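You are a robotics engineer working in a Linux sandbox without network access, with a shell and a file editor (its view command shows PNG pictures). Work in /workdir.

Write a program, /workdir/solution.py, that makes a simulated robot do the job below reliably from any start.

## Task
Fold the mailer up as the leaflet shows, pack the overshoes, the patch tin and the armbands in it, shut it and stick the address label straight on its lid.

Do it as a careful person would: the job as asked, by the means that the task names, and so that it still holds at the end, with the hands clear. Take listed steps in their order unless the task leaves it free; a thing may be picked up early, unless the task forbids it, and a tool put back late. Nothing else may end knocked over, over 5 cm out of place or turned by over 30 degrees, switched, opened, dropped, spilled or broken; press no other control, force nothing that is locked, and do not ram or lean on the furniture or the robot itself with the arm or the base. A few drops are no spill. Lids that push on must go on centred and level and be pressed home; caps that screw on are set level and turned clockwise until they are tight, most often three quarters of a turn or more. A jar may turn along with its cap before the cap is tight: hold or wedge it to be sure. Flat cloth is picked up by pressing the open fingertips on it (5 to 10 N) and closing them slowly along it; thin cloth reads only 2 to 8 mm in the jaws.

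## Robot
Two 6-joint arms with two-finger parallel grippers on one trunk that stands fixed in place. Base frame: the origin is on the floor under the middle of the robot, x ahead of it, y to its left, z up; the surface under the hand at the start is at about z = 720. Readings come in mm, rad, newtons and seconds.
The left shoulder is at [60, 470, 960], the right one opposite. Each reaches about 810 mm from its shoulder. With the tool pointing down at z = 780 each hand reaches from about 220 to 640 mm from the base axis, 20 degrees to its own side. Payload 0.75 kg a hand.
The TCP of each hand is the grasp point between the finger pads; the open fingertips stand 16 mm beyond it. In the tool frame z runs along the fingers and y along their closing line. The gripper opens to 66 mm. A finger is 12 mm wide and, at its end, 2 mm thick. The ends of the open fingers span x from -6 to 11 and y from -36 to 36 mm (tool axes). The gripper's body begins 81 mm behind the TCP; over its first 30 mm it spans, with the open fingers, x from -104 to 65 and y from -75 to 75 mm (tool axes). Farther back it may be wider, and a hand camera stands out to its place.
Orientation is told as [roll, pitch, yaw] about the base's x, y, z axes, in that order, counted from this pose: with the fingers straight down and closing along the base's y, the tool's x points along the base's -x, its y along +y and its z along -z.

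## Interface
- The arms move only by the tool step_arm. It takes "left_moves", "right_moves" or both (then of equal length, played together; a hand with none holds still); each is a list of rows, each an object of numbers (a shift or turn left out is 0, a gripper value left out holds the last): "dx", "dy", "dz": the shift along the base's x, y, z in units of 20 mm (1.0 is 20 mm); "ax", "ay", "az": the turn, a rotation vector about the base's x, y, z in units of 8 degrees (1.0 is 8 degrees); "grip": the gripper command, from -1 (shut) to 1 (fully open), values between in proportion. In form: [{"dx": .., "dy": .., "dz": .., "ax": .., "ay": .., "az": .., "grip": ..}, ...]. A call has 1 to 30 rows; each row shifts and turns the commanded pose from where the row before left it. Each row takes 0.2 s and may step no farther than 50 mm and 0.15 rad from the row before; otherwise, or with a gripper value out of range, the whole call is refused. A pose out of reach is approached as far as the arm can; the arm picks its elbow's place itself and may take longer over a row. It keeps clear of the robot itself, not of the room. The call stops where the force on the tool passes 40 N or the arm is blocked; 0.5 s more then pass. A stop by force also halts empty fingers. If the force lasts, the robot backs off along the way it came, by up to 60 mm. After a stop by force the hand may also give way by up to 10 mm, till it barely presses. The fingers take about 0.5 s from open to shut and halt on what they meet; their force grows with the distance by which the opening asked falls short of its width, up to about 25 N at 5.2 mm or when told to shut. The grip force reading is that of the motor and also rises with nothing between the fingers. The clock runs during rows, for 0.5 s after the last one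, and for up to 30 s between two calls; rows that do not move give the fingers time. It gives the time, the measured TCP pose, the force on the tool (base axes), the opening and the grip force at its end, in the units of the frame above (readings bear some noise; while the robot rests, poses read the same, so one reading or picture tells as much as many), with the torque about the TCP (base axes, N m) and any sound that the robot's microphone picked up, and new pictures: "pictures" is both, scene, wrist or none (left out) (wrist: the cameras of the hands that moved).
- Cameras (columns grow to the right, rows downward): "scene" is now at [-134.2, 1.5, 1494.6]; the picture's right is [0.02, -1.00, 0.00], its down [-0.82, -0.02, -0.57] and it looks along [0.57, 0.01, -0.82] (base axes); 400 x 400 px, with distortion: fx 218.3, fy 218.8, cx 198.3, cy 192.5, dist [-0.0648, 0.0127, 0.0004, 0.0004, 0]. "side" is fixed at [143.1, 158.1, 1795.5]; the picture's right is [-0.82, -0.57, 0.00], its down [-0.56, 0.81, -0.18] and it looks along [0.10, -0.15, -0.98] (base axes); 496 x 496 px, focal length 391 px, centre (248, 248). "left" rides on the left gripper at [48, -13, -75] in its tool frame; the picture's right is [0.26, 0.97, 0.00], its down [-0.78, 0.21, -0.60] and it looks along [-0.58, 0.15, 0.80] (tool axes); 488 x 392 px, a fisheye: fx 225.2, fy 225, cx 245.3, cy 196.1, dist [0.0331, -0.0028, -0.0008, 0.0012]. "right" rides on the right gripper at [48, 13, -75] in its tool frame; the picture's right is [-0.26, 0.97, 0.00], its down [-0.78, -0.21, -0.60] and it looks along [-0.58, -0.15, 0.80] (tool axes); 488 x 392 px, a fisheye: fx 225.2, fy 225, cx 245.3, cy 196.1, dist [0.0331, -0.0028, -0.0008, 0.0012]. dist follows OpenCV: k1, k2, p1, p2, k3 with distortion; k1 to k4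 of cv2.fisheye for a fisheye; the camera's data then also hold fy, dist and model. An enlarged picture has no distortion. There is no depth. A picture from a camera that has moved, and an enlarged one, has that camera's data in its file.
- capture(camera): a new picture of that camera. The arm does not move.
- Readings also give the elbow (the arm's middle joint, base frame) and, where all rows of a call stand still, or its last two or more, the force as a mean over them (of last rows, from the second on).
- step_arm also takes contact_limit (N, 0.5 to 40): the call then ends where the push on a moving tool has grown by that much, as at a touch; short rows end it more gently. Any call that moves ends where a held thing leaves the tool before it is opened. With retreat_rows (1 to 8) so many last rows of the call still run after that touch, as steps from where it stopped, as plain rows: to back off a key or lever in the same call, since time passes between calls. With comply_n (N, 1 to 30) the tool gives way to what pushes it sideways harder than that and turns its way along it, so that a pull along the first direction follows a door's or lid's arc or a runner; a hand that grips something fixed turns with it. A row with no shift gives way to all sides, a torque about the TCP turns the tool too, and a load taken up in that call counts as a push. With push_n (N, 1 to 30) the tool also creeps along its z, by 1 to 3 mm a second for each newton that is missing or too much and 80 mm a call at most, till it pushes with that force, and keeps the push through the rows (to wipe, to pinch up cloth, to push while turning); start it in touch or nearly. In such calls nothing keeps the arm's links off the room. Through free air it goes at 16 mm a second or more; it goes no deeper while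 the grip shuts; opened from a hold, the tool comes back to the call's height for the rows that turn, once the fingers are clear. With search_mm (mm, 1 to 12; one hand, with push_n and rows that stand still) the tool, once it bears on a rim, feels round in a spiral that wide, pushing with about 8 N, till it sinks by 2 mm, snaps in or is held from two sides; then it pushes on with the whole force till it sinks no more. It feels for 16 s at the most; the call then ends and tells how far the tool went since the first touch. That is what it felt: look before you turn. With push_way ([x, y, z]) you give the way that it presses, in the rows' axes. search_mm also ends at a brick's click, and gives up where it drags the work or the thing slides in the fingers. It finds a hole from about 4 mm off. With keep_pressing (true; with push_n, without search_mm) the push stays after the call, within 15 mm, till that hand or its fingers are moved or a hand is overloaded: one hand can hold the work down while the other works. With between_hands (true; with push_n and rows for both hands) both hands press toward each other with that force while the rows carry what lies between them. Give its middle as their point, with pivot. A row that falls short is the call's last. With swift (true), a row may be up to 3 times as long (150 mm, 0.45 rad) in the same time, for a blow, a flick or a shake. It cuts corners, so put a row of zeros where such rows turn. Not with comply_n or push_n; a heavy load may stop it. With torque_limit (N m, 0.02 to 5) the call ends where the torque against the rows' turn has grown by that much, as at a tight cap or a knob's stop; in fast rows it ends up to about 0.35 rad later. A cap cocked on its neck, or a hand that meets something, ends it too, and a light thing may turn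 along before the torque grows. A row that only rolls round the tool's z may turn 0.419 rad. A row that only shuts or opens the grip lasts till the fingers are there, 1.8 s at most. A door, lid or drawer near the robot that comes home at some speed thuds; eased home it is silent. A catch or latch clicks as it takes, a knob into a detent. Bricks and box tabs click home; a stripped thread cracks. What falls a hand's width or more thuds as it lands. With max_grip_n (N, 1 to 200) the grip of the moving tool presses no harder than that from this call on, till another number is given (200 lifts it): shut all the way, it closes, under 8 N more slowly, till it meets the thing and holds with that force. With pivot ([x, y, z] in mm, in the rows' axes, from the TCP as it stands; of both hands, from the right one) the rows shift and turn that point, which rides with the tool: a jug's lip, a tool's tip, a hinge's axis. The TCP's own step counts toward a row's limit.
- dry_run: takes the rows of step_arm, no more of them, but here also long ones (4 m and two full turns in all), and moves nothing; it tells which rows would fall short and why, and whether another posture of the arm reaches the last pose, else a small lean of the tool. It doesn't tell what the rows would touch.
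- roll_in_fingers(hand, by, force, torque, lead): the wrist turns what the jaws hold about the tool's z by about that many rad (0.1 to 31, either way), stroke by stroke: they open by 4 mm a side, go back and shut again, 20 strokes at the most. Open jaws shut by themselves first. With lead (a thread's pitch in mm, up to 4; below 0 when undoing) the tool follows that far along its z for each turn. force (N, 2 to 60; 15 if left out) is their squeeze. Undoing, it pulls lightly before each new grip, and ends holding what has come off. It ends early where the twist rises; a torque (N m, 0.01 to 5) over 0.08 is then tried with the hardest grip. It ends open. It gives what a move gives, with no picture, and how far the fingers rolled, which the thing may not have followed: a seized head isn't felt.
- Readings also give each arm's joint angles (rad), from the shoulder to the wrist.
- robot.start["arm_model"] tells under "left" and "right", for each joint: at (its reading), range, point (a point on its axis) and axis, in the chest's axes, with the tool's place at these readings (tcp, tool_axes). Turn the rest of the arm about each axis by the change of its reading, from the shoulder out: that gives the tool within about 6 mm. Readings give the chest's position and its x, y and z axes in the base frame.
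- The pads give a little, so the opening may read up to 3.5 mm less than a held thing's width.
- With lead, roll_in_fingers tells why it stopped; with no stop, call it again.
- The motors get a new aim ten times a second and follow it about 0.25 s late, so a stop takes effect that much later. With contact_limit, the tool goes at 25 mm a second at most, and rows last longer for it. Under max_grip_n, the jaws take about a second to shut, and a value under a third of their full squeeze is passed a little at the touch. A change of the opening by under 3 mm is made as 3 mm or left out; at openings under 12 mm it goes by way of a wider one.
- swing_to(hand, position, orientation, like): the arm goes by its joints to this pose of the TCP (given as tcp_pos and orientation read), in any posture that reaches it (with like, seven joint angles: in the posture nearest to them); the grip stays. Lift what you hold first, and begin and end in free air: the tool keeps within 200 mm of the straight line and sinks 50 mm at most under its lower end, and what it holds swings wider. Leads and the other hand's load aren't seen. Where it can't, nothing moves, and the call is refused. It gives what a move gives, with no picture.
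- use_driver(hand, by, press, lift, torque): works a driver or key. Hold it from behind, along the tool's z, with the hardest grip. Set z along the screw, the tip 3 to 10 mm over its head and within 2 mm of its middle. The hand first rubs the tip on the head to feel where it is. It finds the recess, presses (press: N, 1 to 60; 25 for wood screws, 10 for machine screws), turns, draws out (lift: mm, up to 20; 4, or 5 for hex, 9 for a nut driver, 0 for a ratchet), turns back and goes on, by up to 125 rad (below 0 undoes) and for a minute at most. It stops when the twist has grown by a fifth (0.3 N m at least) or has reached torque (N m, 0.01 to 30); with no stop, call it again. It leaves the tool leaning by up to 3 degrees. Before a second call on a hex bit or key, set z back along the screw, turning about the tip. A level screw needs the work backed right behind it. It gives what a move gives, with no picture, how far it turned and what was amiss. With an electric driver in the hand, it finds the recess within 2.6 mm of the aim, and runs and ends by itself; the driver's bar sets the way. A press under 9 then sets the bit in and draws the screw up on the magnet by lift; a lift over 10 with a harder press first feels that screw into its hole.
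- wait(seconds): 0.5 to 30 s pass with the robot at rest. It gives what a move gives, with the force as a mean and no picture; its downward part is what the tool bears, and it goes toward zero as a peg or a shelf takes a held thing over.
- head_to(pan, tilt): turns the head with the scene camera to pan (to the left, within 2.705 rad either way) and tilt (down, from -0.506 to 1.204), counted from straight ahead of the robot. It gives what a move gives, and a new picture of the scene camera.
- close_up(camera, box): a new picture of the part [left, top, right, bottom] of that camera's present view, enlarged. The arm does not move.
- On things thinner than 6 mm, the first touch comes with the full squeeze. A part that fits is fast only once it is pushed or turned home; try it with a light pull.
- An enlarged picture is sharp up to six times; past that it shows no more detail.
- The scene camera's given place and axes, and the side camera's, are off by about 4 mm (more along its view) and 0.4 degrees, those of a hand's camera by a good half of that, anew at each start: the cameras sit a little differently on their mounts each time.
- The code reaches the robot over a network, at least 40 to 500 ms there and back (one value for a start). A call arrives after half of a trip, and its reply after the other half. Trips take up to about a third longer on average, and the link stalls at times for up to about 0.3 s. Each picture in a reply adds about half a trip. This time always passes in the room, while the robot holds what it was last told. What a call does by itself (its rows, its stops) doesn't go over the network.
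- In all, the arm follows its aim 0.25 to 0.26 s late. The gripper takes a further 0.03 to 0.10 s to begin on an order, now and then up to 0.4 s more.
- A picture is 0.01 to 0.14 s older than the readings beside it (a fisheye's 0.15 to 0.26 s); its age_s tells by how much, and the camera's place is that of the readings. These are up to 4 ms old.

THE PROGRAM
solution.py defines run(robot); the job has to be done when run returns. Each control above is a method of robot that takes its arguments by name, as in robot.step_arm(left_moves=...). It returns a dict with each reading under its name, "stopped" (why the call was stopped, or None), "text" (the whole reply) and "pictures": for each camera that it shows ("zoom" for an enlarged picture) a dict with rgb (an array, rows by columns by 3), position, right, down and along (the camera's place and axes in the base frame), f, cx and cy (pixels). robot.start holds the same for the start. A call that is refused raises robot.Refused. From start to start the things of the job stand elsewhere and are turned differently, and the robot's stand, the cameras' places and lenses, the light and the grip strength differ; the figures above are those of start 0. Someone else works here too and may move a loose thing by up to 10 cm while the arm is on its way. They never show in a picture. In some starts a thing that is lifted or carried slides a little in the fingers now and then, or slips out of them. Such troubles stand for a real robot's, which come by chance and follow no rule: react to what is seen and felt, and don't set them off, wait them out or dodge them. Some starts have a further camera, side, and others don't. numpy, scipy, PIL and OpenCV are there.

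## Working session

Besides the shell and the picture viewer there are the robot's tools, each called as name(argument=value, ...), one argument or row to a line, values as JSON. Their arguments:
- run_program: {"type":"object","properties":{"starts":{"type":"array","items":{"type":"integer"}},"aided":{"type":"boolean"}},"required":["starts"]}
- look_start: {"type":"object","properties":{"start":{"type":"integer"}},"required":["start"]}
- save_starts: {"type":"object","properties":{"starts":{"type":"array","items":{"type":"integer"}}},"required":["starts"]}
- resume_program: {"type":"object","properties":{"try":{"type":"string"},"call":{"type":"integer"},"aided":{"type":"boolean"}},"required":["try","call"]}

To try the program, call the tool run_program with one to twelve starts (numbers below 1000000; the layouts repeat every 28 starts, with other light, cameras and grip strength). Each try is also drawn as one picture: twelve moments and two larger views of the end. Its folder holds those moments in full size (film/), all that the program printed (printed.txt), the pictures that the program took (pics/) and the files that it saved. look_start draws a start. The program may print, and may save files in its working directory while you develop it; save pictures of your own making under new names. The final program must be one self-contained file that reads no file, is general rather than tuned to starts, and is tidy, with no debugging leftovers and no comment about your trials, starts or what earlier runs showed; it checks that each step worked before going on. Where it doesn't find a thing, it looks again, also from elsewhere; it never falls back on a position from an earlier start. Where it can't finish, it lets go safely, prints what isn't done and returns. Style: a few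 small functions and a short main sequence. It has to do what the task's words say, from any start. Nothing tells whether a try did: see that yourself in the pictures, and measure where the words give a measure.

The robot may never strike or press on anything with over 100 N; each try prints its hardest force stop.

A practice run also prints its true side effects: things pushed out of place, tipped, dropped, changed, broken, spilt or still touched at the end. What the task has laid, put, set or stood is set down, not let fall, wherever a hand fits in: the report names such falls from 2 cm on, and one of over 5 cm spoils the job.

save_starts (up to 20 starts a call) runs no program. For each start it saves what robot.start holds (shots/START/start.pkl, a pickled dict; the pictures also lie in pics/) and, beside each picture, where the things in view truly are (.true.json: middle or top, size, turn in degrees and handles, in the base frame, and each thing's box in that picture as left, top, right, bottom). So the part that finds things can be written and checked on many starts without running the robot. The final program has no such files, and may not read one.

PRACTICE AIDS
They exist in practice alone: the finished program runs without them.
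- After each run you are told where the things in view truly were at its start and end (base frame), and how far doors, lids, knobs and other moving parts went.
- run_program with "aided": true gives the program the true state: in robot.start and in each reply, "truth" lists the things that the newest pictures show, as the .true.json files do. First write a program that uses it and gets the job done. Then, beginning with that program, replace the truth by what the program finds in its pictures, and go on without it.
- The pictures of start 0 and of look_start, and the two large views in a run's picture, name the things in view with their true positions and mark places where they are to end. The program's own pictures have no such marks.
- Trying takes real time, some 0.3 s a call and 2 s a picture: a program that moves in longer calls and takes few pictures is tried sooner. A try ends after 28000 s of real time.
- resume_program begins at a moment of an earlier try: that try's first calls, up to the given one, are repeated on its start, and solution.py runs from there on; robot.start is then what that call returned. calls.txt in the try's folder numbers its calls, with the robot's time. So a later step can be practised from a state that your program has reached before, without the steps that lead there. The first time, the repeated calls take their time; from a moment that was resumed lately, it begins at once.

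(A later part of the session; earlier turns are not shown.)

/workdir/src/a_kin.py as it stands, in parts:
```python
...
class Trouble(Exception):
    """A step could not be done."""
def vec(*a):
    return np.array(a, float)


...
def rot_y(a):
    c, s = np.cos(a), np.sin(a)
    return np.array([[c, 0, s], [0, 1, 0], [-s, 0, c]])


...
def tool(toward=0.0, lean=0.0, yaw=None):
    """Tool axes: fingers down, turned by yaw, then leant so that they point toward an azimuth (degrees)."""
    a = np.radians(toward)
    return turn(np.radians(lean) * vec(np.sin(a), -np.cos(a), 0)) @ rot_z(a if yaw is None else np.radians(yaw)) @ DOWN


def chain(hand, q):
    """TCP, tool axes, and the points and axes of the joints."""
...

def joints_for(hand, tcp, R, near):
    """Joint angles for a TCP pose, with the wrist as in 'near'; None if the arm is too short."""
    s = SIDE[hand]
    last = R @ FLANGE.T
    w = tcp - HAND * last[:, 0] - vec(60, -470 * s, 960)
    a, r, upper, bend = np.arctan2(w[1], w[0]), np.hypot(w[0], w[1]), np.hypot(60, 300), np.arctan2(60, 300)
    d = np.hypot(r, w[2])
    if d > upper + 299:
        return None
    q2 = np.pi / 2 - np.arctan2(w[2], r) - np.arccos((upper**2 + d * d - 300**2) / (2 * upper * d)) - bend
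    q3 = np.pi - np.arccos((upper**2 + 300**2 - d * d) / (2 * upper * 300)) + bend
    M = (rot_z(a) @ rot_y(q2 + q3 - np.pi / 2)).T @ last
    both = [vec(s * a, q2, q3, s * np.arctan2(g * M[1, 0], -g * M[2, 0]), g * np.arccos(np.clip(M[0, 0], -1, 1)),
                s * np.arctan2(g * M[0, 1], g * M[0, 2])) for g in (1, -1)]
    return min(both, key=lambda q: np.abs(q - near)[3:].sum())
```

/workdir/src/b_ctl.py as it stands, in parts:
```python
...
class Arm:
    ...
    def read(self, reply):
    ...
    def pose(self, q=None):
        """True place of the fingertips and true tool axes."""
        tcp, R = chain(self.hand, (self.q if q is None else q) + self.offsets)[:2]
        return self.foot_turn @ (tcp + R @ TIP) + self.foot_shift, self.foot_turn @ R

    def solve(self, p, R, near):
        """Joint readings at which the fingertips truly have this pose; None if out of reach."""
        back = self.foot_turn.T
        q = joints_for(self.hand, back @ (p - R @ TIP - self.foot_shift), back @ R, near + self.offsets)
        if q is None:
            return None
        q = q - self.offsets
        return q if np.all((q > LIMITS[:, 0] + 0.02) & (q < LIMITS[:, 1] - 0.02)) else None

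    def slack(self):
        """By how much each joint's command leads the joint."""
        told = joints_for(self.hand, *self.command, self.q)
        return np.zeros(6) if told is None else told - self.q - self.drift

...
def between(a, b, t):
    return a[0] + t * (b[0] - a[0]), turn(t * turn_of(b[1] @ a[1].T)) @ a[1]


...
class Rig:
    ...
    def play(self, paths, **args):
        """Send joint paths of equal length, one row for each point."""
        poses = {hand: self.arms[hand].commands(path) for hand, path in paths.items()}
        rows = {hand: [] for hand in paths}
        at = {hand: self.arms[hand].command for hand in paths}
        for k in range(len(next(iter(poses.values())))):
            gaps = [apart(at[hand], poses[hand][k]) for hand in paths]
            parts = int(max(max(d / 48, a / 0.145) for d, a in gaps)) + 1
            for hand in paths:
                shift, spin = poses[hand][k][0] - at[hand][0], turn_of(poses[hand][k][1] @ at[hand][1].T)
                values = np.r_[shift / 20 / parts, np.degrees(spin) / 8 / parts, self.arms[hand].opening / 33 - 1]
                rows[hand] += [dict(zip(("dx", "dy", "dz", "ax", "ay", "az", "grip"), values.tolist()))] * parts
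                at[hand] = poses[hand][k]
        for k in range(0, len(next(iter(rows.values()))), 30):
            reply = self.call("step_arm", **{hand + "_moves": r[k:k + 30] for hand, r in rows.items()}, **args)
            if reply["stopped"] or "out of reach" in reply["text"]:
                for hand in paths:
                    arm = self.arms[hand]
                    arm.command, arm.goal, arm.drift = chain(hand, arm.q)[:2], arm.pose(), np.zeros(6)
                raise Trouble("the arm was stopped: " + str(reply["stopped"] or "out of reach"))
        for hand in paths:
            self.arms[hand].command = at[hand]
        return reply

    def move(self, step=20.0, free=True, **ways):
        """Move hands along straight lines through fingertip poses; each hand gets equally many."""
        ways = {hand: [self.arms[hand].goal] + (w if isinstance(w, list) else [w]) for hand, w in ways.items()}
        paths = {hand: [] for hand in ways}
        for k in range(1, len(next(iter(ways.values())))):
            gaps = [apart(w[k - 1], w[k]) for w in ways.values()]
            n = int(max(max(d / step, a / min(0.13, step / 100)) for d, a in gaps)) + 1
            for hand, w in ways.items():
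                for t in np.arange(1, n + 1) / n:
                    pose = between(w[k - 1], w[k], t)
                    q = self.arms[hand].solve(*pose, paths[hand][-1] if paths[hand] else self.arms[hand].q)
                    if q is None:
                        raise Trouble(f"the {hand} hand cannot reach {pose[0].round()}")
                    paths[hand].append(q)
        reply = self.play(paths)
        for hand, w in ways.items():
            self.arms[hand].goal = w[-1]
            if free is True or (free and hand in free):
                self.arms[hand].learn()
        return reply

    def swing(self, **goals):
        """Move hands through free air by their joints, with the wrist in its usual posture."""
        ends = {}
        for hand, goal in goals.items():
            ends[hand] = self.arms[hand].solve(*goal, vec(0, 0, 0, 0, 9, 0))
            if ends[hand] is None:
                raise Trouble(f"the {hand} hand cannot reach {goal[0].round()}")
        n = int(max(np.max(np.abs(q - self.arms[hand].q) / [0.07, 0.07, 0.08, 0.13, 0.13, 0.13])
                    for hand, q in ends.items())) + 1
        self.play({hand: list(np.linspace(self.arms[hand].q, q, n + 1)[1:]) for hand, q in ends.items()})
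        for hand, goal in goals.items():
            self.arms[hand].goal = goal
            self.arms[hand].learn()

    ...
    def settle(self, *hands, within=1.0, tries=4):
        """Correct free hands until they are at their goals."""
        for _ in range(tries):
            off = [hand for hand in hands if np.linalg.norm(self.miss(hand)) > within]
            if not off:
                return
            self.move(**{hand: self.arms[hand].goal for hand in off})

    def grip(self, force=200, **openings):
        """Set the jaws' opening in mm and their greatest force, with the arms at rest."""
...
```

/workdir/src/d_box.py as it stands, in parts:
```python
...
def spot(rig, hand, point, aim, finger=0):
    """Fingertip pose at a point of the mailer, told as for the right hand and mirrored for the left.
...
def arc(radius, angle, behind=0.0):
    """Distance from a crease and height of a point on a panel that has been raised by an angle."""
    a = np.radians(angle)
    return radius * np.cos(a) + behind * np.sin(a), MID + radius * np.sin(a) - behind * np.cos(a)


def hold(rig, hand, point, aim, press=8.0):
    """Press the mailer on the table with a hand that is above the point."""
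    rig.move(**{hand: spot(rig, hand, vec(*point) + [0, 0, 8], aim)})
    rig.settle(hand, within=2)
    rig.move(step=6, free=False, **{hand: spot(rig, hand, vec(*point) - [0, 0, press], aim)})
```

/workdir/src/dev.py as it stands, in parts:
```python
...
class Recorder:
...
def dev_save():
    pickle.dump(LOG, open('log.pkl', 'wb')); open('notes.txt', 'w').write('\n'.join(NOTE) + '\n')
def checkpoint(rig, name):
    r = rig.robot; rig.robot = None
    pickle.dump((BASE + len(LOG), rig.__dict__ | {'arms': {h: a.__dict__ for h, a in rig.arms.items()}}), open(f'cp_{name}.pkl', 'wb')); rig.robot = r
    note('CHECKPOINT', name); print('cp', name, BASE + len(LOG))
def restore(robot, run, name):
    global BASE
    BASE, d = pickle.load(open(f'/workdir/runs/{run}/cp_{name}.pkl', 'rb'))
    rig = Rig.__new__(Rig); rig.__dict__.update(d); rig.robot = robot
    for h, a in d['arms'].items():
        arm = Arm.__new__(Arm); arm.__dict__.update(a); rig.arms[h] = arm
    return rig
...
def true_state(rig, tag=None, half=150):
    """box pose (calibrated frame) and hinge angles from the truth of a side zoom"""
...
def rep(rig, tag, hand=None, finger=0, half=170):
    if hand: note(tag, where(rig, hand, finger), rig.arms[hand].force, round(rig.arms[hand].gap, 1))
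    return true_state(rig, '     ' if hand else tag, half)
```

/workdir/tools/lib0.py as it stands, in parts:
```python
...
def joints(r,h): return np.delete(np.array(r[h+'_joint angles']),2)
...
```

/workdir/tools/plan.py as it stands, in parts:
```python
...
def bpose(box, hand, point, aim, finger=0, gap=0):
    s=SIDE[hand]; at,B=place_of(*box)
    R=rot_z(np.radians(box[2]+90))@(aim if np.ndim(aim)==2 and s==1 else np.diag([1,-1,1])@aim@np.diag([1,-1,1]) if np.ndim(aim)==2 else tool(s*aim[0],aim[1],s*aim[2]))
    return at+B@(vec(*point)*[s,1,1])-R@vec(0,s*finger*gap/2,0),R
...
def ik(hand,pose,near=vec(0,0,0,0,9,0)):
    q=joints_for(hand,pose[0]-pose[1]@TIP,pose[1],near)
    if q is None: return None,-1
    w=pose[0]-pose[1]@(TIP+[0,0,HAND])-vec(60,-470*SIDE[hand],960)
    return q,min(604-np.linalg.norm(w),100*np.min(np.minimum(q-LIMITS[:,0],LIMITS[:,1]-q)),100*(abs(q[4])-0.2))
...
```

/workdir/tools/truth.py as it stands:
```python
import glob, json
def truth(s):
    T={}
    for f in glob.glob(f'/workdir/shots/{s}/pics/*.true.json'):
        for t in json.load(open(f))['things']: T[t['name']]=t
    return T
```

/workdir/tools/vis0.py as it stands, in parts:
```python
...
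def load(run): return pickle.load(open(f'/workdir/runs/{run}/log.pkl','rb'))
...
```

```bash
cd /workdir; cat src/dev.py src/exp.py; cat tools/plan.py tools/mk.sh
```

```text
# ---------------------------------------------------------------- development harness
import pickle, time, traceback, os, copy
np.set_printoptions(precision=1, suppress=True, linewidth=200)
LOG = []; NOTE = []
def note(*a):
    NOTE.append(f"[{BASE + len(LOG)}] " + " ".join(str(x) for x in a))
BASE = 0
class Recorder:
    def __init__(s, robot):
        s._r = robot; s.start = robot.start; s.Refused = robot.Refused
    def __getattr__(s, name):
        def f(**kw):
            t = time.time(); r = getattr(s._r, name)(**kw)
            LOG.append((name, kw, r, time.time() - t))
            extra = [l for l in r['text'].split('\n') if not l.startswith(('left_', 'right_', 'time', 'chest', 'head', 'left joints', 'right joints', 'taken', 'truth')) and 'of its own' not in l]
            if extra or r['stopped']: note('  TEXT', extra, r['stopped'])
            return r
        return f
def dev_save():
    pickle.dump(LOG, open('log.pkl', 'wb')); open('notes.txt', 'w').write('\n'.join(NOTE) + '\n')
def checkpoint(rig, name):
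    r = rig.robot; rig.robot = None
    pickle.dump((BASE + len(LOG), rig.__dict__ | {'arms': {h: a.__dict__ for h, a in rig.arms.items()}}), open(f'cp_{name}.pkl', 'wb')); rig.robot = r
    note('CHECKPOINT', name); print('cp', name, BASE + len(LOG))
def restore(robot, run, name):
    global BASE
    BASE, d = pickle.load(open(f'/workdir/runs/{run}/cp_{name}.pkl', 'rb'))
    rig = Rig.__new__(Rig); rig.__dict__.update(d); rig.robot = robot
    for h, a in d['arms'].items():
        arm = Arm.__new__(Arm); arm.__dict__.update(a); rig.arms[h] = arm
    return rig
def dbg(rig, point, half=130, cam='side', tag=''):
    """debug picture; also notes the truth"""
    if cam == 'side':
        pic = rig.side; u, v = project(pic, point); w = max(42, pic['f'] * half / ((point - pic['position']) @ pic['along']))
        u, v = np.clip([u, v], w, 496 - w)
        r = rig.call('close_up', camera='side', box=[int(u - w), int(v - w), int(u + w), int(v + w)])
    else:
        scene_zoom(rig, point, half); r = LOG[-1][2]
    note(tag, truth_line(r))
    return r
def truth_line(r):
    T = r.get('truth') or []
    sh = lambda n: ''.join(w[0].upper() if w in ('left', 'right') else w[:2] for w in n.split()[1:])
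    return ' '.join([f"{sh(t['name'])}={t['now']:.0f}" for t in T if 'now' in t and abs(t['now']) > 0.6] + [f"{t['name']}@{t['centre']},{t['yaw']},{t.get('tilt')}" for t in T if t['name'] == 'mailer'])
def true_state(rig, tag=None, half=150):
    """box pose (calibrated frame) and hinge angles from the truth of a side zoom"""
    r = dbg(rig, vec(*rig.blank[:2], 760), half, tag=tag or '')
    T = {t['name']: t for t in r['truth']}
    piv = {'mailer': (0, 0), 'mailer front wall': (0, -54), 'mailer back wall': (0, 54), 'mailer left outer wall': (-93.3, 0), 'mailer right outer wall': (93.3, 0)}
    have = [n for n in piv if n in T]
    if 'mailer' in T:
        m = T['mailer']
        f = lambda x: np.r_[np.concatenate([(rot_z(np.radians(x[2]))[:2, :2] @ piv[n] + x[:2] - np.array(T[n].get('pivot', T[n]['centre'])[:2])) for n in have]), x[2] - m['yaw']]
        x = least_squares(f, np.r_[m['centre'][:2], m['yaw']]).x
        if not hasattr(rig, 'true_off'): rig.true_off = rig.blank - x; note('true_off', rig.true_off)
        rig.blank = x + rig.true_off
    rig.true_things = getattr(rig, 'true_things', {}) | {t[0]: t for t in true_things(r['truth'])}
    rig.true = getattr(rig, 'true', {}) | {TRUE_NAMES[n[7:]]: t['now'] for n, t in T.items() if 'now' in t}
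    return rig.true
TRUE_NAMES = {'front wall': 'front', 'back wall': 'back', 'lid': 'lid', 'tuck flap': 'flap'}
for _h in SIDE:
    for _a, _b in (('front ear',) * 2, ('back ear',) * 2, ('lid wing', 'wing'), ('outer wall', 'outer'), ('wall top', 'top'), ('inner wall', 'inner')):
        TRUE_NAMES[f'{_h} {_a}'] = f'{_h} {_b}'
PARTS = {'rail': ((-26, -75, -127), (19, 75, -95)), 'd405': ((-112, -23, -152), (-58, 23, -100)), 'mount': ((-58, -15, -166), (-24, 15, -116)),
         'fish': ((33, -24, -104), (61, 24, -80)), 'stalk': ((16, -21, -126), (56, 21, -101)), 'motor': ((-32, -37, -186), (24, 37, -127)), 'wrist': ((-38, -36, -250), (30, 36, -186))}
def _surf(lo, hi, d=12):
    g = np.stack(np.meshgrid(*[np.linspace(a, b, max(2, int((b - a) / d) + 1)) for a, b in zip(lo, hi)], indexing='ij'), -1).reshape(-1, 3)
    return g[((g == lo) | (g == hi)).any(1)]
PART_PTS = {k: _surf(*v) for k, v in PARTS.items()}
def finger_pts(gap, s):
    out = []
    for d in list(np.arange(0, 71, 3.5)) + [82, 95]:
        e = min(d, 68)
        for x in np.linspace(-4.85 - .36 * e, 4.85 + .2 * e, 4):
            for y in (min(.1 * d, 7), 2.5 + .42 * e): out.append((x, s * (gap / 2 + y), -d))
    return np.array(out)
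def box_dist(P, lo, hi):
    q = np.abs(P - (np.array(lo) + hi) / 2) - (np.array(hi) - lo) / 2
    return np.linalg.norm(np.maximum(q, 0), axis=-1) + np.minimum(q.max(-1), 0)
def poly_dist(P, poly):
    A = np.array(poly, float); B = np.roll(A, -1, 0); d = B - A
    w = P[:, None, :2] - A; t = np.clip((w * d).sum(-1) / (d * d).sum(-1), 0, 1)
    e = np.linalg.norm(w - t[..., None] * d, axis=-1).min(1)
    cross = ((A[:, 1] > P[:, None, 1]) != (B[:, 1] > P[:, None, 1])) & (P[:, None, 0] < A[:, 0] + w[..., 1] * d[:, 0] / (d[:, 1] + 1e-9))
    return np.hypot(np.where(cross.sum(1) % 2, 0, e), np.maximum(np.abs(P[:, 2]) - 1.5, 0))
def clearances(poses, gaps, qs=None, panels=None, things=(), fingers=False):
    """poses: hand -> fingertip pose. Returns sorted list of (distance, what)"""
    out = []; W = {}
    for h, (p, R) in poses.items():
        W[h] = {k: v @ R.T + p for k, v in PART_PTS.items()}
        W[h]['finger'] = np.vstack([finger_pts(gaps[h], s) for s in (1, -1)]) @ R.T + p
        if qs and qs.get(h) is not None:
            pts = chain(h, qs[h])[2]; d = unit(pts[3] - pts[2]); a = unit(np.cross(d, [0, 0, 1])); b = np.cross(d, a)
            W[h]['fore'] = np.array([pts[2] + t * (pts[3] - pts[2]) + 36 * (i * a + j * b) for t in np.linspace(0, 1, 16) for i, j in ((1, 0), (-1, 0), (0, 1), (0, -1), (.8, .8), (-.8, .8), (.8, -.8), (-.8, -.8))])
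    for h in poses:
        for k, P in W[h].items():
            if k != 'finger': out.append((P[:, 2].min() - TABLE, f'{h} {k}-table'))
            out.append((box_dist(P, (-400, -700, 800), (182, 700, 835)).min(), f'{h} {k}-deck'))
            for n, c, size, yaw in things:
                out.append((box_dist((P - c) @ rot_z(np.radians(yaw)), -np.array(size) / 2, np.array(size) / 2).min(), f'{h} {k}-{n}'))
            if panels and (fingers or k != 'finger'):
                for n, (p, R) in panels.items():
                    out.append((poly_dist((P - p) @ R, PANELS[n][3]).min(), f'{h} {k}-{n}'))
            for o, (p, R) in poses.items():
                if o != h:
                    L = (P - p) @ R
                    for k2, (lo, hi) in PARTS.items(): out.append((box_dist(L, lo, hi).min(), f'{h} {k}-{o} {k2}'))
    if len(poses) == 2:
        out.append((np.linalg.norm(W['left']['finger'][::3, None] - W['right']['finger'][None, ::3], axis=-1).min(), 'finger-finger'))
    return sorted(out)
def true_things(T):
    out = []
    for t in T:
        if t['name'] in ('overshoes', 'patch tin', 'armbands', 'small order board', 'label feeder'): out.append((t['name'], np.array(t['centre']), t['size'], t['yaw']))
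    return out
_play = Rig.play
def _checked(self, paths, **args):
    worst = {}
    n = len(next(iter(paths.values())))
    for k in sorted(set(list(range(0, n, 2)) + [n - 1])):
        qs = {h: paths[h][k] if h in paths else a.q for h, a in self.arms.items()}
        for d, w in clearances({h: a.pose(qs[h]) for h, a in self.arms.items()}, {h: a.opening for h, a in self.arms.items()}, qs, things=list(getattr(self, 'true_things', {}).values()))[:3]:
            if d < 6 and not ('finger-' in w and w.split('-')[1] in ('overshoes', 'patch tin', 'armbands', 'small order board')): worst[w] = min(worst.get(w, 99), round(d))
    if worst: note('  CLEARANCE', worst)
    return _play(self, paths, **args)
if globals().get('CHECK', True): Rig.play = _checked
def where(rig, hand, finger=0):
    a = rig.arms[hand]; p, R = a.pose(); at, B = place_of(*rig.blank)
    return B.T @ (p + R[:, 1] * SIDE[hand] * finger * a.gap / 2 - at) * [SIDE[hand], 1, 1]
def rep(rig, tag, hand=None, finger=0, half=170):
    if hand: note(tag, where(rig, hand, finger), rig.arms[hand].force, round(rig.arms[hand].gap, 1))
    return true_state(rig, '     ' if hand else tag, half)
def run(robot):
    robot=Recorder(robot); rig=restore(robot,'008_start9','cal')
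    try:
        true_state(rig,half=600);true_state(rig)
        S=lambda *a,**k: spot(rig,'left',*a,**k)
        def J(b,press,gap=None):
            e=vec(*arc(60,b,0.8))+[54,0]; p1=vec(52,3); d=e-p1; c=p1+unit(d)*(gap or np.linalg.norm(d))/2
            return S((103,c[0],c[1]-press),(0,np.degrees(np.arctan2(d[1],d[0])),-90))
        rig.swing(left=J(-1,-60,66))
        rig.move(left=J(-1,-8,66)); rig.settle('left')
        rig.move(left=J(-1,10,66),free=False,step=5); rep(rig,'down','left',1)
        rig.grip(force=6,left=0); rep(rig,'shut','left',1)
        for b in (15,30,45,57):
            rig.move(left=[J(b-10,10),J(b-5,10),J(b,10)],free=False,step=5); rep(rig,b,'left',1)
        rig.grip(left=66); rep(rig,'open','left',1)
        rig.move(left=[J(25,2,66),J(20,-60,66)],free=False); t=rep(rig,'rel','left',1)
        checkpoint(rig,'notch')
        rig.grip(left=0)
        v,z=arc(42,t['back'])
        rig.move(left=S((133,54+v,60),(90,20,90)))
        for zz in (z,z-8,z-14):
            rig.move(left=S((133,54+v,max(zz,3)),(90,20,90)),free=False); rep(rig,'press ear','left')
        rig.move(left=S((133,54+v,60),(90,20,90))); rep(rig,'rel')
    except Exception: traceback.print_exc()
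    finally: dev_save()
import sys, itertools
CHECK=False
import glob
for f in sorted(glob.glob('/workdir/src/[a-d]_*.py'))+['/workdir/src/dev.py']: exec(open(f).read())
from scipy.spatial import cKDTree
def bpose(box, hand, point, aim, finger=0, gap=0):
    s=SIDE[hand]; at,B=place_of(*box)
    R=rot_z(np.radians(box[2]+90))@(aim if np.ndim(aim)==2 and s==1 else np.diag([1,-1,1])@aim@np.diag([1,-1,1]) if np.ndim(aim)==2 else tool(s*aim[0],aim[1],s*aim[2]))
    return at+B@(vec(*point)*[s,1,1])-R@vec(0,s*finger*gap/2,0),R
def slabs(box,feeder=232,goods=245):
    at,B=place_of(*box)
    return [('FEEDER',at+B@vec(feeder+150,120,37.5),[300,330,75],box[2]),('GOODS',at+B@vec(-goods-150,60,13),[300,500,26],box[2])]
def ik(hand,pose,near=vec(0,0,0,0,9,0)):
    q=joints_for(hand,pose[0]-pose[1]@TIP,pose[1],near)
    if q is None: return None,-1
    w=pose[0]-pose[1]@(TIP+[0,0,HAND])-vec(60,-470*SIDE[hand],960)
    return q,min(604-np.linalg.norm(w),100*np.min(np.minimum(q-LIMITS[:,0],LIMITS[:,1]-q)),100*(abs(q[4])-0.2))
def frame(box,angles,things=None,show=3,tag='',**hands):
    poses={h:bpose(box,h,*a) for h,a in hands.items()}; gaps={h:(a[3] if len(a)>3 else 0) for h,a in hands.items()}
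    iks={h:ik(h,p) for h,p in poses.items()}
    c=clearances(poses,gaps,{h:v[0] for h,v in iks.items()},panel_poses(place_of(*box),angles),slabs(box) if things is None else things)
    if show: print(tag,{h[0]:round(v[1]) for h,v in iks.items()},[(round(d),w.replace('right','R').replace('left','L')) for d,w in c[:show]])
    return min(c[0][0],min(v[1] for v in iks.values()))
def panel_cloud(box,angles,d=7):
    out=[]
    for n,(p,R) in panel_poses(place_of(*box),angles).items():
        poly=np.array(PANELS[n][3],float); g=np.stack(np.meshgrid(np.arange(poly[:,0].min(),poly[:,0].max(),d),np.arange(poly[:,1].min(),poly[:,1].max(),d),[0]),-1).reshape(-1,3)
        g=np.vstack([g[poly_dist(g,poly)==0],rim(poly,3.0)[0]]); out.append(g@R.T+p)
    return np.vstack(out)
BODY=np.vstack([_surf(*v,d=20) for v in PARTS.values()])
def search(boxes,hand,frames,aims,top=6,other=None,slab={},fingerw=True):
    """frames: list of (angles, point, finger, gap); one aim for all"""
    pre=[]
    for box in boxes:
        for angles,point,finger,gap in frames:
            cloud=panel_cloud(box,angles)
            if other:
                p,R=bpose(box,'left' if hand=='right' else 'right',*other); cloud=np.vstack([cloud,np.vstack(list(PART_PTS.values())+[finger_pts(0,1),finger_pts(0,-1)])@R.T+p])
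            F=np.vstack([finger_pts(gap,s) for s in (1,-1)]); F=F[F[:,2]<-20][::2]
            pre.append((box,cKDTree(cloud),point,finger,gap,F,slabs(box,**slab)))
    res=[]; cut=-99
    for aim in aims:
        worst=(99,'')
        for k,(box,tree,point,finger,gap,F,things) in enumerate(pre):
            p,R=bpose(box,hand,point,aim,finger,gap); m=ik(hand,(p,R))[1]
            if m<5: worst=(-99,'ik'); break
            P=BODY@R.T+p
            c=[(m,'ik'),(P[:,2].min()-TABLE,'table'),(box_dist(P,(-400,-700,800),(182,700,835)).min(),'deck')]+[(box_dist((P-c)@rot_z(np.radians(y)),-np.array(sz)/2,np.array(sz)/2).min(),n) for n,c,sz,y in things]
            if min(c)[0]>cut:
                L=(tree.data-p)@R; c.append((min(box_dist(L,lo,hi).min() for lo,hi in PARTS.values())-1.5,'panel'))
                if fingerw: c.append(((tree.query(F@R.T+p)[0].min()-3)*4+2,'finger'))
            worst=min(worst,(min(c)[0],min(c)[1]+str(k)))
            if worst[0]<cut: break
        if worst[0]>cut:
            res.append((round(worst[0],1),aim,worst[1])); res.sort(key=lambda r:-r[0]); res=res[:top]
            if len(res)==top: cut=res[-1][0]
    return res
def aims(towards=range(-30,200,15),leans=range(0,76,10),yaws=range(-180,180,15)):
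    return [(t,l,y) for l in leans for t in (towards if l else [0]) for y in yaws]
def arc(r,b,off=0):
    b=np.radians(b); return 54+r*np.cos(b)+off*np.sin(b),MID+r*np.sin(b)-off*np.cos(b)
cd /workdir; cat src/[a-z]_*.py src/dev.py src/exp.py > solution.py; python3 -c "import ast;ast.parse(open('solution.py').read())"
```

```bash
cd /workdir; ls start0/pics runs/015_start9 runs/015_start9/*/ | head -80; cat runs/015_start9/notes.txt; cat start0/pics/000_scene.true.json 2>/dev/null | head -c 6000; ls shots/0/pics
```

```text
runs/015_start9:
calls.txt
film
film.png
log.pkl
notes.txt
pics
printed.txt
solution.py

runs/015_start9/film/:
00_78s.png
01_78s.png
02_86s.png
03_86s.png
04_86s.png
05_86s.png
06_96s.png
07_96s.png
08_96s.png
09_96s.png
10_99s.png
11_99s.png

runs/015_start9/pics/:
067_zoom.json
067_zoom.png
068_zoom.json
068_zoom.png
074_zoom.json
074_zoom.png
077_zoom.json
077_zoom.png
079_zoom.json
079_zoom.png

start0/pics:
000_left.json
000_left.png
000_right.json
000_right.png
000_scene.json
000_scene.png
000_side.json
000_side.png
[52]  mailer@[333.0, 29.0, 721.0],-91.0,0
[52] true_off [-2.9  2.   0.5]
[53]  mailer@[333.0, 29.0, 721.0],-91.0,0
[57] down [103.5 119.3  -0.5] [-18.2  16.2  20. ] 64.7
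[58]       mailer@[333.0, 29.0, 721.0],-91.0,0
[59] shut [100.3 119.4  -0.4] [-7.8  7.5 16.4] 58.6
[60]       mailer@[335.0, 29.0, 722.0],-92.0,0
[61] 15 [101.4  99.3  11. ] [ 2.8 -2.9 -2.1] 35.7
[62]       mailer@[339.0, 28.0, 722.0],-92.0,0
000_left.json
000_left.png
000_left.true.json
000_right.json
000_right.png
000_right.true.json
000_scene.json
000_scene.png
000_scene.true.json
000_side.json
000_side.png
000_side.true.json
```

View /workdir/start0/pics/000_side.png

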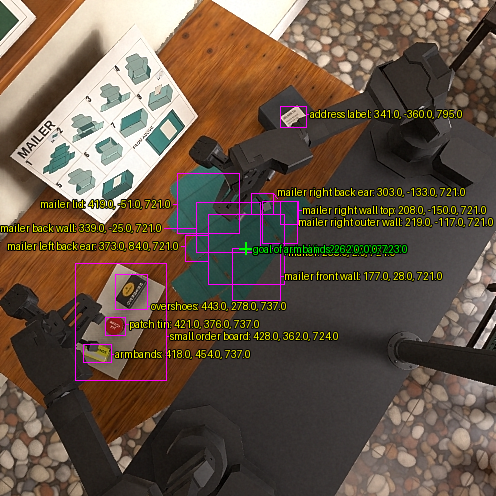

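```bash
cd /workdir; python3 -c "
import json
T=json.load(open('shots/9/pics/000_scene.true.json'))
T=T if isinstance(T,list) else T.get('things',T)
for t in T: print({k:v for k,v in t.items() if k!='box'})
"; cat tools/mont.py; cat tools/layouts.py; nproc; free -g; python3 -c "import mujoco" ; pip list 2>/dev/null
```

```text
{'name': 'mailer', 'centre': [333.0, 29.0, 721.0], 'size': [186.0, 108.0, 3.0], 'yaw': -91.0, 'tilt': 0, 'foot_top_z': [720.0, 723.0]}
{'name': 'overshoes', 'centre': [394.0, 490.0, 737.0], 'size': [85.0, 48.0, 17.0], 'yaw': 93.0, 'tilt': 0, 'foot_top_z': [729.0, 746.0]}
{'name': 'mailer inside', 'top': [337.0, 29.0, 723.0], 'size': [142.0, 81.0], 'yaw': -91.0}
{'name': 'patch tin', 'centre': [415.0, 392.0, 737.0], 'size': [48.0, 48.0, 16.0], 'yaw': 9.0, 'tilt': 0, 'foot_top_z': [729.0, 745.0]}
{'name': 'armbands', 'centre': [418.0, 314.0, 737.0], 'size': [60.0, 36.0, 16.0], 'yaw': 14.0, 'tilt': 0, 'foot_top_z': [729.0, 745.0]}
{'name': 'address label', 'centre': [368.0, -263.0, 795.0], 'size': [60.0, 80.0, 0.0], 'yaw': -118.0, 'tilt': 0, 'foot_top_z': [794.0, 796.0]}
{'name': 'mailer front wall', 'centre': [247.0, 30.0, 721.0], 'moves': 'turns', 'axis': [0.01, 1.0, 0.0], 'pivot': [279.0, 30.0, 721.0], 'now': 0.0, 'shut_open': [90.0, 0.0]}
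{'name': 'mailer right front ear', 'centre': [247.0, -83.0, 721.0], 'handles': [[251.0, -102.0, 721.0]], 'moves': 'turns', 'axis': [-1.0, 0.01, 0.0], 'pivot': [245.0, -59.0, 721.0], 'now': -0.0, 'shut_open': [90.0, 0.0]}
{'name': 'small order board', 'centre': [408.0, 406.0, 724.0], 'size': [150.0, 270.0, 9.0], 'yaw': 9.0, 'tilt': 0, 'foot_top_z': [720.0, 729.0]}
{'name': 'mailer right outer wall', 'centre': [331.0, -96.0, 721.0], 'moves': 'turns', 'axis': [-1.0, 0.01, 0.0], 'pivot': [332.0, -64.0, 721.0], 'now': -0.0, 'shut_open': [90.0, 0.0]}
{'name': 'mailer back wall', 'centre': [418.0, 29.0, 721.0], 'moves': 'turns', 'axis': [-0.01, -1.0, 0.0], 'pivot': [387.0, 29.0, 721.0], 'now': -0.0, 'shut_open': [90.0, 0.0]}
{'name': 'mailer left front ear', 'centre': [250.0, 144.0, 721.0], 'handles': [[254.0, 162.0, 721.0]], 'moves': 'turns', 'axis': [1.0, -0.01, 0.0], 'pivot': [247.0, 120.0, 721.0], 'now': -0.0, 'shut_open': [90.0, 0.0]}
{'name': 'mailer left outer wall', 'centre': [334.0, 154.0, 721.0], 'moves': 'turns', 'axis': [1.0, -0.01, 0.0], 'pivot': [334.0, 123.0, 721.0], 'now': -0.0, 'shut_open': [90.0, 0.0]}
{'name': 'mailer right wall top', 'centre': [331.0, -130.0, 721.0], 'moves': 'turns', 'axis': [-1.0, 0.01, 0.0], 'pivot': [331.0, -127.0, 721.0], 'now': 0.0, 'shut_open': [90.0, 0.0]}
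{'name': 'mailer right back ear', 'centre': [416.0, -85.0, 721.0], 'handles': [[412.0, -103.0, 721.0]], 'moves': 'turns', 'axis': [-1.0, 0.01, 0.0], 'pivot': [418.0, -61.0, 721.0], 'now': 0.0, 'shut_open': [90.0, 0.0]}
{'name': 'mailer left wall top', 'centre': [334.0, 189.0, 721.0], 'moves': 'turns', 'axis': [1.0, -0.01, 0.0], 'pivot': [334.0, 186.0, 721.0], 'now': 0.0, 'shut_open': [90.0, 0.0]}
import sys
from PIL import Image, ImageDraw
def mont(files,out,cols=3,size=None,label=True):
    ims=[Image.open(f).convert('RGB') for f in files]
    if size: ims=[i.resize((size,int(size*i.height/i.width)),Image.LANCZOS) for i in ims]
    w=max(i.width for i in ims); h=max(i.height for i in ims)
    rows=(len(ims)+cols-1)//cols
    M=Image.new('RGB',(w*cols,h*rows))
    for k,i in enumerate(ims):
        if label: ImageDraw.Draw(i).text((3,3),files[k].split('/')[-1][:-4],fill=(255,255,0))
        M.paste(i,((k%cols)*w,(k//cols)*h))
    M.save(out)
if __name__=='__main__':
    mont(sys.argv[4:],sys.argv[1],int(sys.argv[2]),int(sys.argv[3]) or None)
import sys; sys.path.insert(0,'/workdir/tools')
import numpy as np
from truth import truth
def rect(c,size,yaw):
    a=np.radians(yaw); R=np.array([[np.cos(a),-np.sin(a)],[np.sin(a),np.cos(a)]])
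    return np.array([[1,1],[1,-1],[-1,-1],[-1,1]])*np.array(size[:2])/2@R.T+np.array(c[:2])
def things(s):
    T=truth(s); out={}
    for n in ('overshoes','patch tin','armbands','small order board','label feeder'):
        if n in T: out[n]=(n,np.array(T[n]['centre']),T[n]['size'],T[n]['yaw'])
    if 'label feeder' not in out:
        l=T['address label']; a=np.radians(l['yaw']+90)
        out['label feeder']=('label feeder',np.r_[np.array(l['centre'][:2])+43*np.array([np.cos(a),np.sin(a)]),757.5],[120,118,75],l['yaw'])
    if 'small order board' not in out:
        a,b=np.array(T['overshoes']['centre']),np.array(T['armbands']['centre']); out['small order board']=('small order board',np.r_[((a*1.1+b)/2.1)[:2],724.5],[270,150,9],np.degrees(np.arctan2(*(a-b)[1::-1])))
    return T,out
if __name__=='__main__':
    for s in range(28):
        T,o=things(s); row=[]
        def span(n,x0,x1):
            P=rect(*o[n][1:]); Q=np.vstack([np.linspace(a,b,60) for a,b in zip(P,np.roll(P,-1,0))]); Q=Q[(Q[:,0]>x0)&(Q[:,0]<x1)]
            return (Q[:,1].min(),Q[:,1].max()) if len(Q) else (700,-700)
        for xc in (290,330,375):
            row.append((int(span('small order board',xc-55,xc+55)[0]),int(span('label feeder',xc-55,xc+55)[1])))
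        m=T['mailer']
        print(s,m['centre'][:2],m['yaw'],'|',row,[a-b for a,b in row],'feeder',o['label feeder'][1][:2].round(),'all',int(span('small order board',0,900)[0]),int(span('label feeder',0,900)[1]))
2
               total        used        free      shared  buff/cache   available
Mem:               3           0           3           0           0           3
Swap:              0           0           0
```

View /workdir/runs/015_start9/film.png

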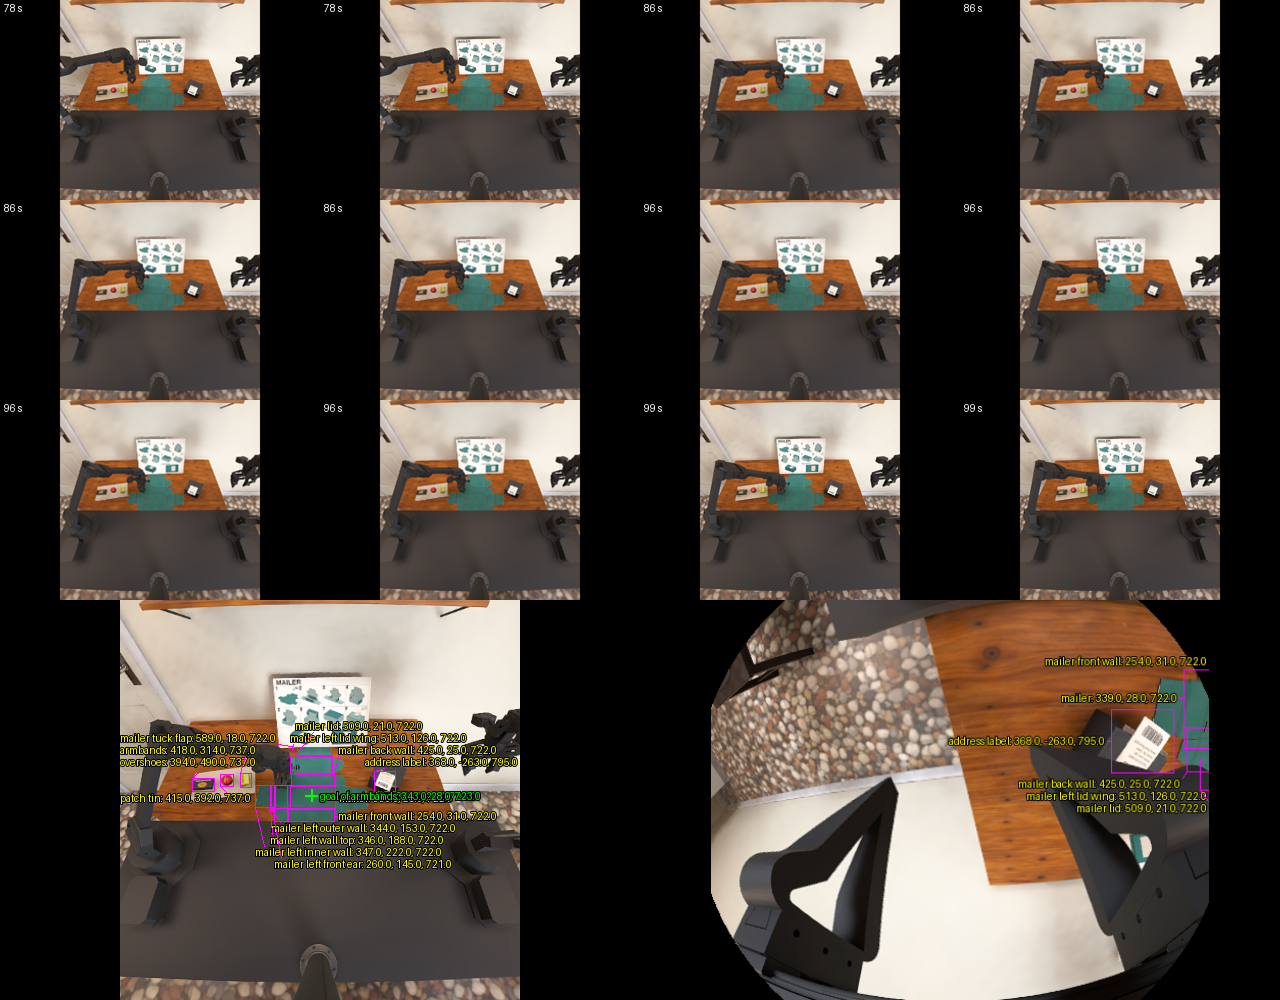

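```bash
cd /workdir; cat > src/exp.py <<'E'
def run(robot):
    robot=Recorder(robot); rig=restore(robot,'008_start9','cal')
    try:
        true_state(rig,half=600);true_state(rig)
        L=lambda *a,**k: spot(rig,'left',*a,**k)
        R=lambda *a,**k: spot(rig,'right',*a,**k)
        rig.grip(right=0)
        H=(75,50,75)
        rig.swing(right=R((25,35,50),H))
        hold(rig,'right',(25,35,3),H,12); rep(rig,'hold','right')
        def J(b,u,down=0):
            v,z=arc(65.5,b,0.8)
            return L((u,54+v,z-down),rot_y(np.radians(-b*0.5))@tool(90,12,0),-1)
        rig.swing(left=J(0,112,-60))
        rig.move(left=J(0,112,-8)); rig.settle('left')
        rig.move(left=J(0,112,3),free=False,step=5); rep(rig,'down','left',-1)
        checkpoint(rig,'down')
        rig.move(left=J(0,91,2),free=False,step=5); rep(rig,'push','left',-1)
        for b in (8,16,24,32,40):
            rig.move(left=[J(b-4,90),J(b,90)],free=False,step=5); rep(rig,b,'left',-1)
        rig.move(left=J(38,115),free=False,step=5); rep(rig,'rel','left',-1)
        checkpoint(rig,'notch')
    except Exception: traceback.print_exc()
    finally: dev_save()
E
sh tools/mk.sh; cat > tools/last.sh <<'E'
cd /workdir; d=runs/$(ls runs|tail -1); echo $d; cat $d/notes.txt | cut -c1-220 | sed 's/mailer@//' | awk '{ if ($0 ~ /^\[[0-9]+\]       /) { sub(/^\[[0-9]+\] +/," | "); printf "%s", $0 } else printf "\n%s", $0 } END {print ""}'
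E
```

```text
(no output)
```

resume_program(
  try="008_start9",
  call=51,
  aided=true,
)

```text
start 9: the program ran to its end; ended at 87 s after 4 calls; force stops 0; side effects: none; picture: runs/016_start9/film.png
truly, at the start (base frame, mm): mailer middle [333.0, 29.0, 721.0], turned -91.0 degrees; overshoes middle [394.0, 490.0, 737.0], turned 93.0 degrees; mailer inside top [337.0, 29.0, 723.0], turned -91.0 degrees; patch tin middle [415.0, 392.0, 737.0], turned 9.0 degrees; armbands middle [418.0, 314.0, 737.0], turned 14.0 degrees; address label middle [368.0, -263.0, 795.0], turned -118.0 degrees; mailer front wall middle [247.0, 30.0, 721.0], turned to 0.0 degrees (shut 90.0, open 0.0); mailer right front ear middle [247.0, -83.0, 721.0], turned to -0.0 degrees (shut 90.0, open 0.0); small order board middle [408.0, 406.0, 724.0], turned 9.0 degrees; mailer right outer wall middle [331.0, -96.0, 721.0], turned to -0.0 degrees (shut 90.0, open 0.0); mailer back wall middle [418.0, 29.0, 721.0], turned to -0.0 degrees (shut 90.0, open 0.0); mailer left front ear middle [250.0, 144.0, 721.0], turned to -0.0 degrees (shut 90.0, open 0.0); mailer left outer wall middle [334.0, 154.0, 721.0], turned to -0.0 degrees (shut 90.0, open 0.0); mailer right wall top middle [331.0, -130.0, 721.0], turned to 0.0 degrees (shut 90.0, open 0.0); mailer right back ear middle [416.0, -85.0, 721.0], turned to 0.0 degrees (shut 90.0, open 0.0); mailer left wall top middle [334.0, 189.0, 721.0], turned to 0.0 degrees (shut 90.0, open 0.0)
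truly, at the end (base frame, mm): mailer middle [333.0, 29.0, 721.0], turned -91.0 degrees; overshoes middle [394.0, 490.0, 737.0], turned 93.0 degrees; mailer inside top [337.0, 29.0, 723.0], turned -91.0 degrees; patch tin middle [415.0, 392.0, 737.0], turned 9.0 degrees; armbands middle [418.0, 314.0, 737.0], turned 14.0 degrees; address label middle [368.0, -263.0, 795.0], turned -118.0 degrees; mailer right lid wing middle [501.0, -78.0, 721.0], turned to 0.0 degrees (shut 90.0, open 0.0); mailer right back ear middle [416.0, -85.0, 721.0], turned to 0.0 degrees (shut 90.0, open 0.0); label feeder middle [406.0, -283.0, 757.0], turned -118.0 degrees; mailer right inner wall middle [331.0, -165.0, 721.0], turned to 0.0 degrees (shut 90.0, open 0.0); mailer right wall top middle [331.0, -130.0, 721.0], turned to 0.0 degrees (shut 90.0, open 0.0); mailer right outer wall middle [331.0, -96.0, 721.0], turned to -0.0 degrees (shut 90.0, open 0.0); mailer lid middle [502.0, 28.0, 721.0], turned to -0.0 degrees (shut 90.0, open 0.0); mailer back wall middle [418.0, 29.0, 721.0], turned to -0.0 degrees (shut 90.0, open 0.0); mailer tuck flap middle [582.0, 27.0, 721.0], turned to -0.0 degrees (shut 90.0, open 0.0); mailer right front ear middle [247.0, -83.0, 721.0], turned to -0.0 degrees (shut 90.0, open 0.0)
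truly, parts that move: mailer front wall turns from 90 (shut) to 0 (open) degrees: 0 at the start, 0 to 0 on the way, 0 at the end; mailer right front ear turns from 90 (shut) to 0 (open) degrees: -0 at the start, -0 to -0 on the way, -0 at the end; mailer right outer wall turns from 90 (shut) to 0 (open) degrees: -0 at the start, -0 to -0 on the way, -0 at the end; mailer back wall turns from 90 (shut) to 0 (open) degrees: -0 at the start, -0 to -0 on the way, -0 at the end; mailer left front ear turns from 90 (shut) to 0 (open) degrees: -0 at the start, -0 to -0 on the way, -0 at the end; mailer left outer wall turns from 90 (shut) to 0 (open) degrees: -0 at the start, -0 to -0 on the way, -0 at the end; mailer right wall top turns from 90 (shut) to 0 (open) degrees: 0 at the start, 0 to 0 on the way, 0 at the end; mailer right back ear turns from 90 (shut) to 0 (open) degrees: 0 at the start, 0 to 0 on the way, 0 at the end
Traceback (most recent call last):
  File "solution.py", line 762, in run
    rig.swing(right=R((25,35,50),H))
    ~~~~~~~~~^^^^^^^^^^^^^^^^^^^^^^^
  File "solution.py", line 238, in swing
    self.play({hand: list(np.linspace(self.arms[hand].q, q, n + 1)[1:]) for hand, q in ends.items()})
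    ~~~~~~~~~^^^^^^^^^^^^^^^^^^^^^^^^^^^^^^^^^^^^^^^^^^^^^^^^^^^^^^^^^^^^^^^^^^^^^^^^^^^^^^^^^^^^^^^^
  File "solution.py", line 746, in _checked
    return _play(self, paths, **args)
  File "solution.py", line 203, in play
    raise Trouble("the arm was stopped: " + str(reply["stopped"] or "out of reach"))
<run_path>.Trouble: the arm was stopped: out of reach
```

```bash
sh /workdir/tools/last.sh
```

```text
runs/016_start9

[52]  [333.0, 29.0, 721.0],-91.0,0
[52] true_off [-2.9  2.   0.5]
[53]  [333.0, 29.0, 721.0],-91.0,0
[55]   TEXT ["right hand out of reach, approached as far as the arm can: row 13 (row 13: the arm can't take that pose from this posture; short by 8.0 mm and 0.017 rad)"] None
```

```bash
cd /workdir; python3 - <<'E'
import pickle,numpy as np
exec(open('tools/plan.py').read())
L=pickle.load(open('runs/016_start9/log.pkl','rb'))
np.set_printoptions(precision=2,suppress=True)
for n,kw,r,t in L:
    print(n,len(kw.get('right_moves',[])),np.array(r.get('right_joint angles',[])))
for H in [(75,50,75),(75,50,0),(75,55,75),(90,50,90),(60,60,60),(75,30,75),(100,45,100)]:
    print(H,ik('right',bpose((330,31,-90.5),'right',(25,35,50),H)),ik('right',bpose((330,31,-90.5),'right',(25,35,0),H))[0])
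E
```

```text
close_up 0 []
close_up 0 []
step_arm 2 [-0.   -0.48  0.    2.29 -0.    1.31  0.  ]
step_arm 17 [ 0.63  0.39  0.    1.98 -0.25  0.03  0.09]
(75, 50, 75) (array([ 0.88,  0.68,  1.83, -1.02, -0.37,  0.71]), np.float64(17.184073081217687)) [ 0.88  0.82  1.79 -0.84 -0.43  0.51]
(75, 50, 0) (array([ 0.87,  0.69,  1.83,  2.12,  0.38, -1.12]), np.float64(17.937840638779335)) [ 0.87  0.83  1.79 -0.85 -0.44  1.82]
(75, 55, 75) (array([ 0.87,  0.7 ,  1.87, -0.82, -0.49,  0.5 ]), np.float64(28.523312864589794)) [ 0.87  0.85  1.82 -0.7  -0.55  0.37]
(90, 50, 90) (array([ 0.8 ,  0.73,  1.72, -1.53, -0.56,  0.98]), np.float64(35.71337903876705)) [ 0.8   0.86  1.68 -1.39 -0.57  0.81]
(60, 60, 60) (array([ 0.98,  0.71,  1.95, -0.09, -0.57,  0.05]), np.float64(36.89859603860726)) [ 0.98  0.86  1.89 -0.08 -0.66  0.03]
(75, 30, 75) (array([ 0.93,  0.69,  1.58,  0.46,  0.41, -0.75]), np.float64(21.131871740155766)) [ 0.93  0.81  1.57  0.59  0.33 -0.89]
(100, 45, 100) (array([ 0.78,  0.76,  1.58,  1.21,  0.66, -1.91]), np.float64(45.679645743482325)) [ 0.78  0.89  1.55  1.32  0.64 -2.05]
```

```bash
cd /workdir; python3 - <<'E'
import re
p='src/a_kin.py'; s=open(p).read()
s=s.replace('''def joints_for(hand, tcp, R, near):
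    """Joint angles for a TCP pose, with the wrist as in 'near'; None if the arm is too short."""''','''def joints_for(hand, tcp, R, near=None):
    """Joint angles for a TCP pose, with the wrist as in 'near' or else bent forward; None if the arm is too short."""''')
s=s.replace("return min(both, key=lambda q: np.abs(q - near)[3:].sum())","return both[0] if near is None else min(both, key=lambda q: np.abs(q - near)[3:].sum())")
open(p,'w').write(s)
p='src/b_ctl.py'; s=open(p).read()
s=s.replace("def solve(self, p, R, near):","def solve(self, p, R, near=None):")
s=s.replace("back @ R, near + self.offsets)","back @ R, near)")
s=s.replace(".solve(*goal, vec(0, 0, 0, 0, 9, 0))",".solve(*goal)")
old=s[s.index("            for hand, w in ways.items():\n                for t in np.arange(1, n + 1) / n:"):s.index("        reply = self.play(paths)\n")]
new='''            t = 0.0
            while t < 0.9999:
                now = {hand: (paths[hand] or [self.arms[hand].aim])[-1] for hand in ways}
                for part in (1 / n, 0.5 / n, 0.25 / n):
                    later = min(1.0, t + part)
                    then = {hand: self.arms[hand].joints(between(w[k - 1], w[k], later), now[hand]) for hand, w in ways.items()}
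                    if max(np.abs(then[hand] - now[hand]).max() for hand in ways) < 0.2:
                        break
                t = later
                for hand in ways:
                    paths[hand].append(then[hand])
'''
s=s.replace(old,new)
s=s.replace('''    def slack(self):''','''    def joints(self, pose, near=None):
        q = self.solve(*pose, near)
        if q is None:
            raise Trouble(f"the {self.hand} hand cannot reach {pose[0].round()}")
        return q

    def slack(self):''')
old=s[s.index("        ends = {}\n"):s.index("        n = int(max(np.max(np.abs(q - self.arms[hand].q)")]
s=s.replace(old,"        ends = {hand: self.arms[hand].joints(goal) for hand, goal in goals.items()}\n")
s=s.replace("arm.command, arm.goal, arm.drift = chain(hand, arm.q)[:2], arm.pose(), np.zeros(6)","arm.command, arm.goal, arm.aim, arm.drift = chain(hand, arm.q)[:2], arm.pose(), arm.q, np.zeros(6)")
open(p,'w').write(s)
p='src/c_vis.py'; s=open(p).read()
s=s.replace(".solve(*goal, vec(0, 0, 0, 0, 9, 0))",".solve(*goal)")
open(p,'w').write(s)
p='tools/plan.py'; s=open(p).read()
s=s.replace("near=vec(0,0,0,0,9,0)","near=None")
s=s[:s.index("def arc(")]
open(p,'w').write(s)
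E
sed -i 's/H=(75,50,75)/H=(90,48,90)/' src/exp.py; sh tools/mk.sh
```

```text
(no output)
```

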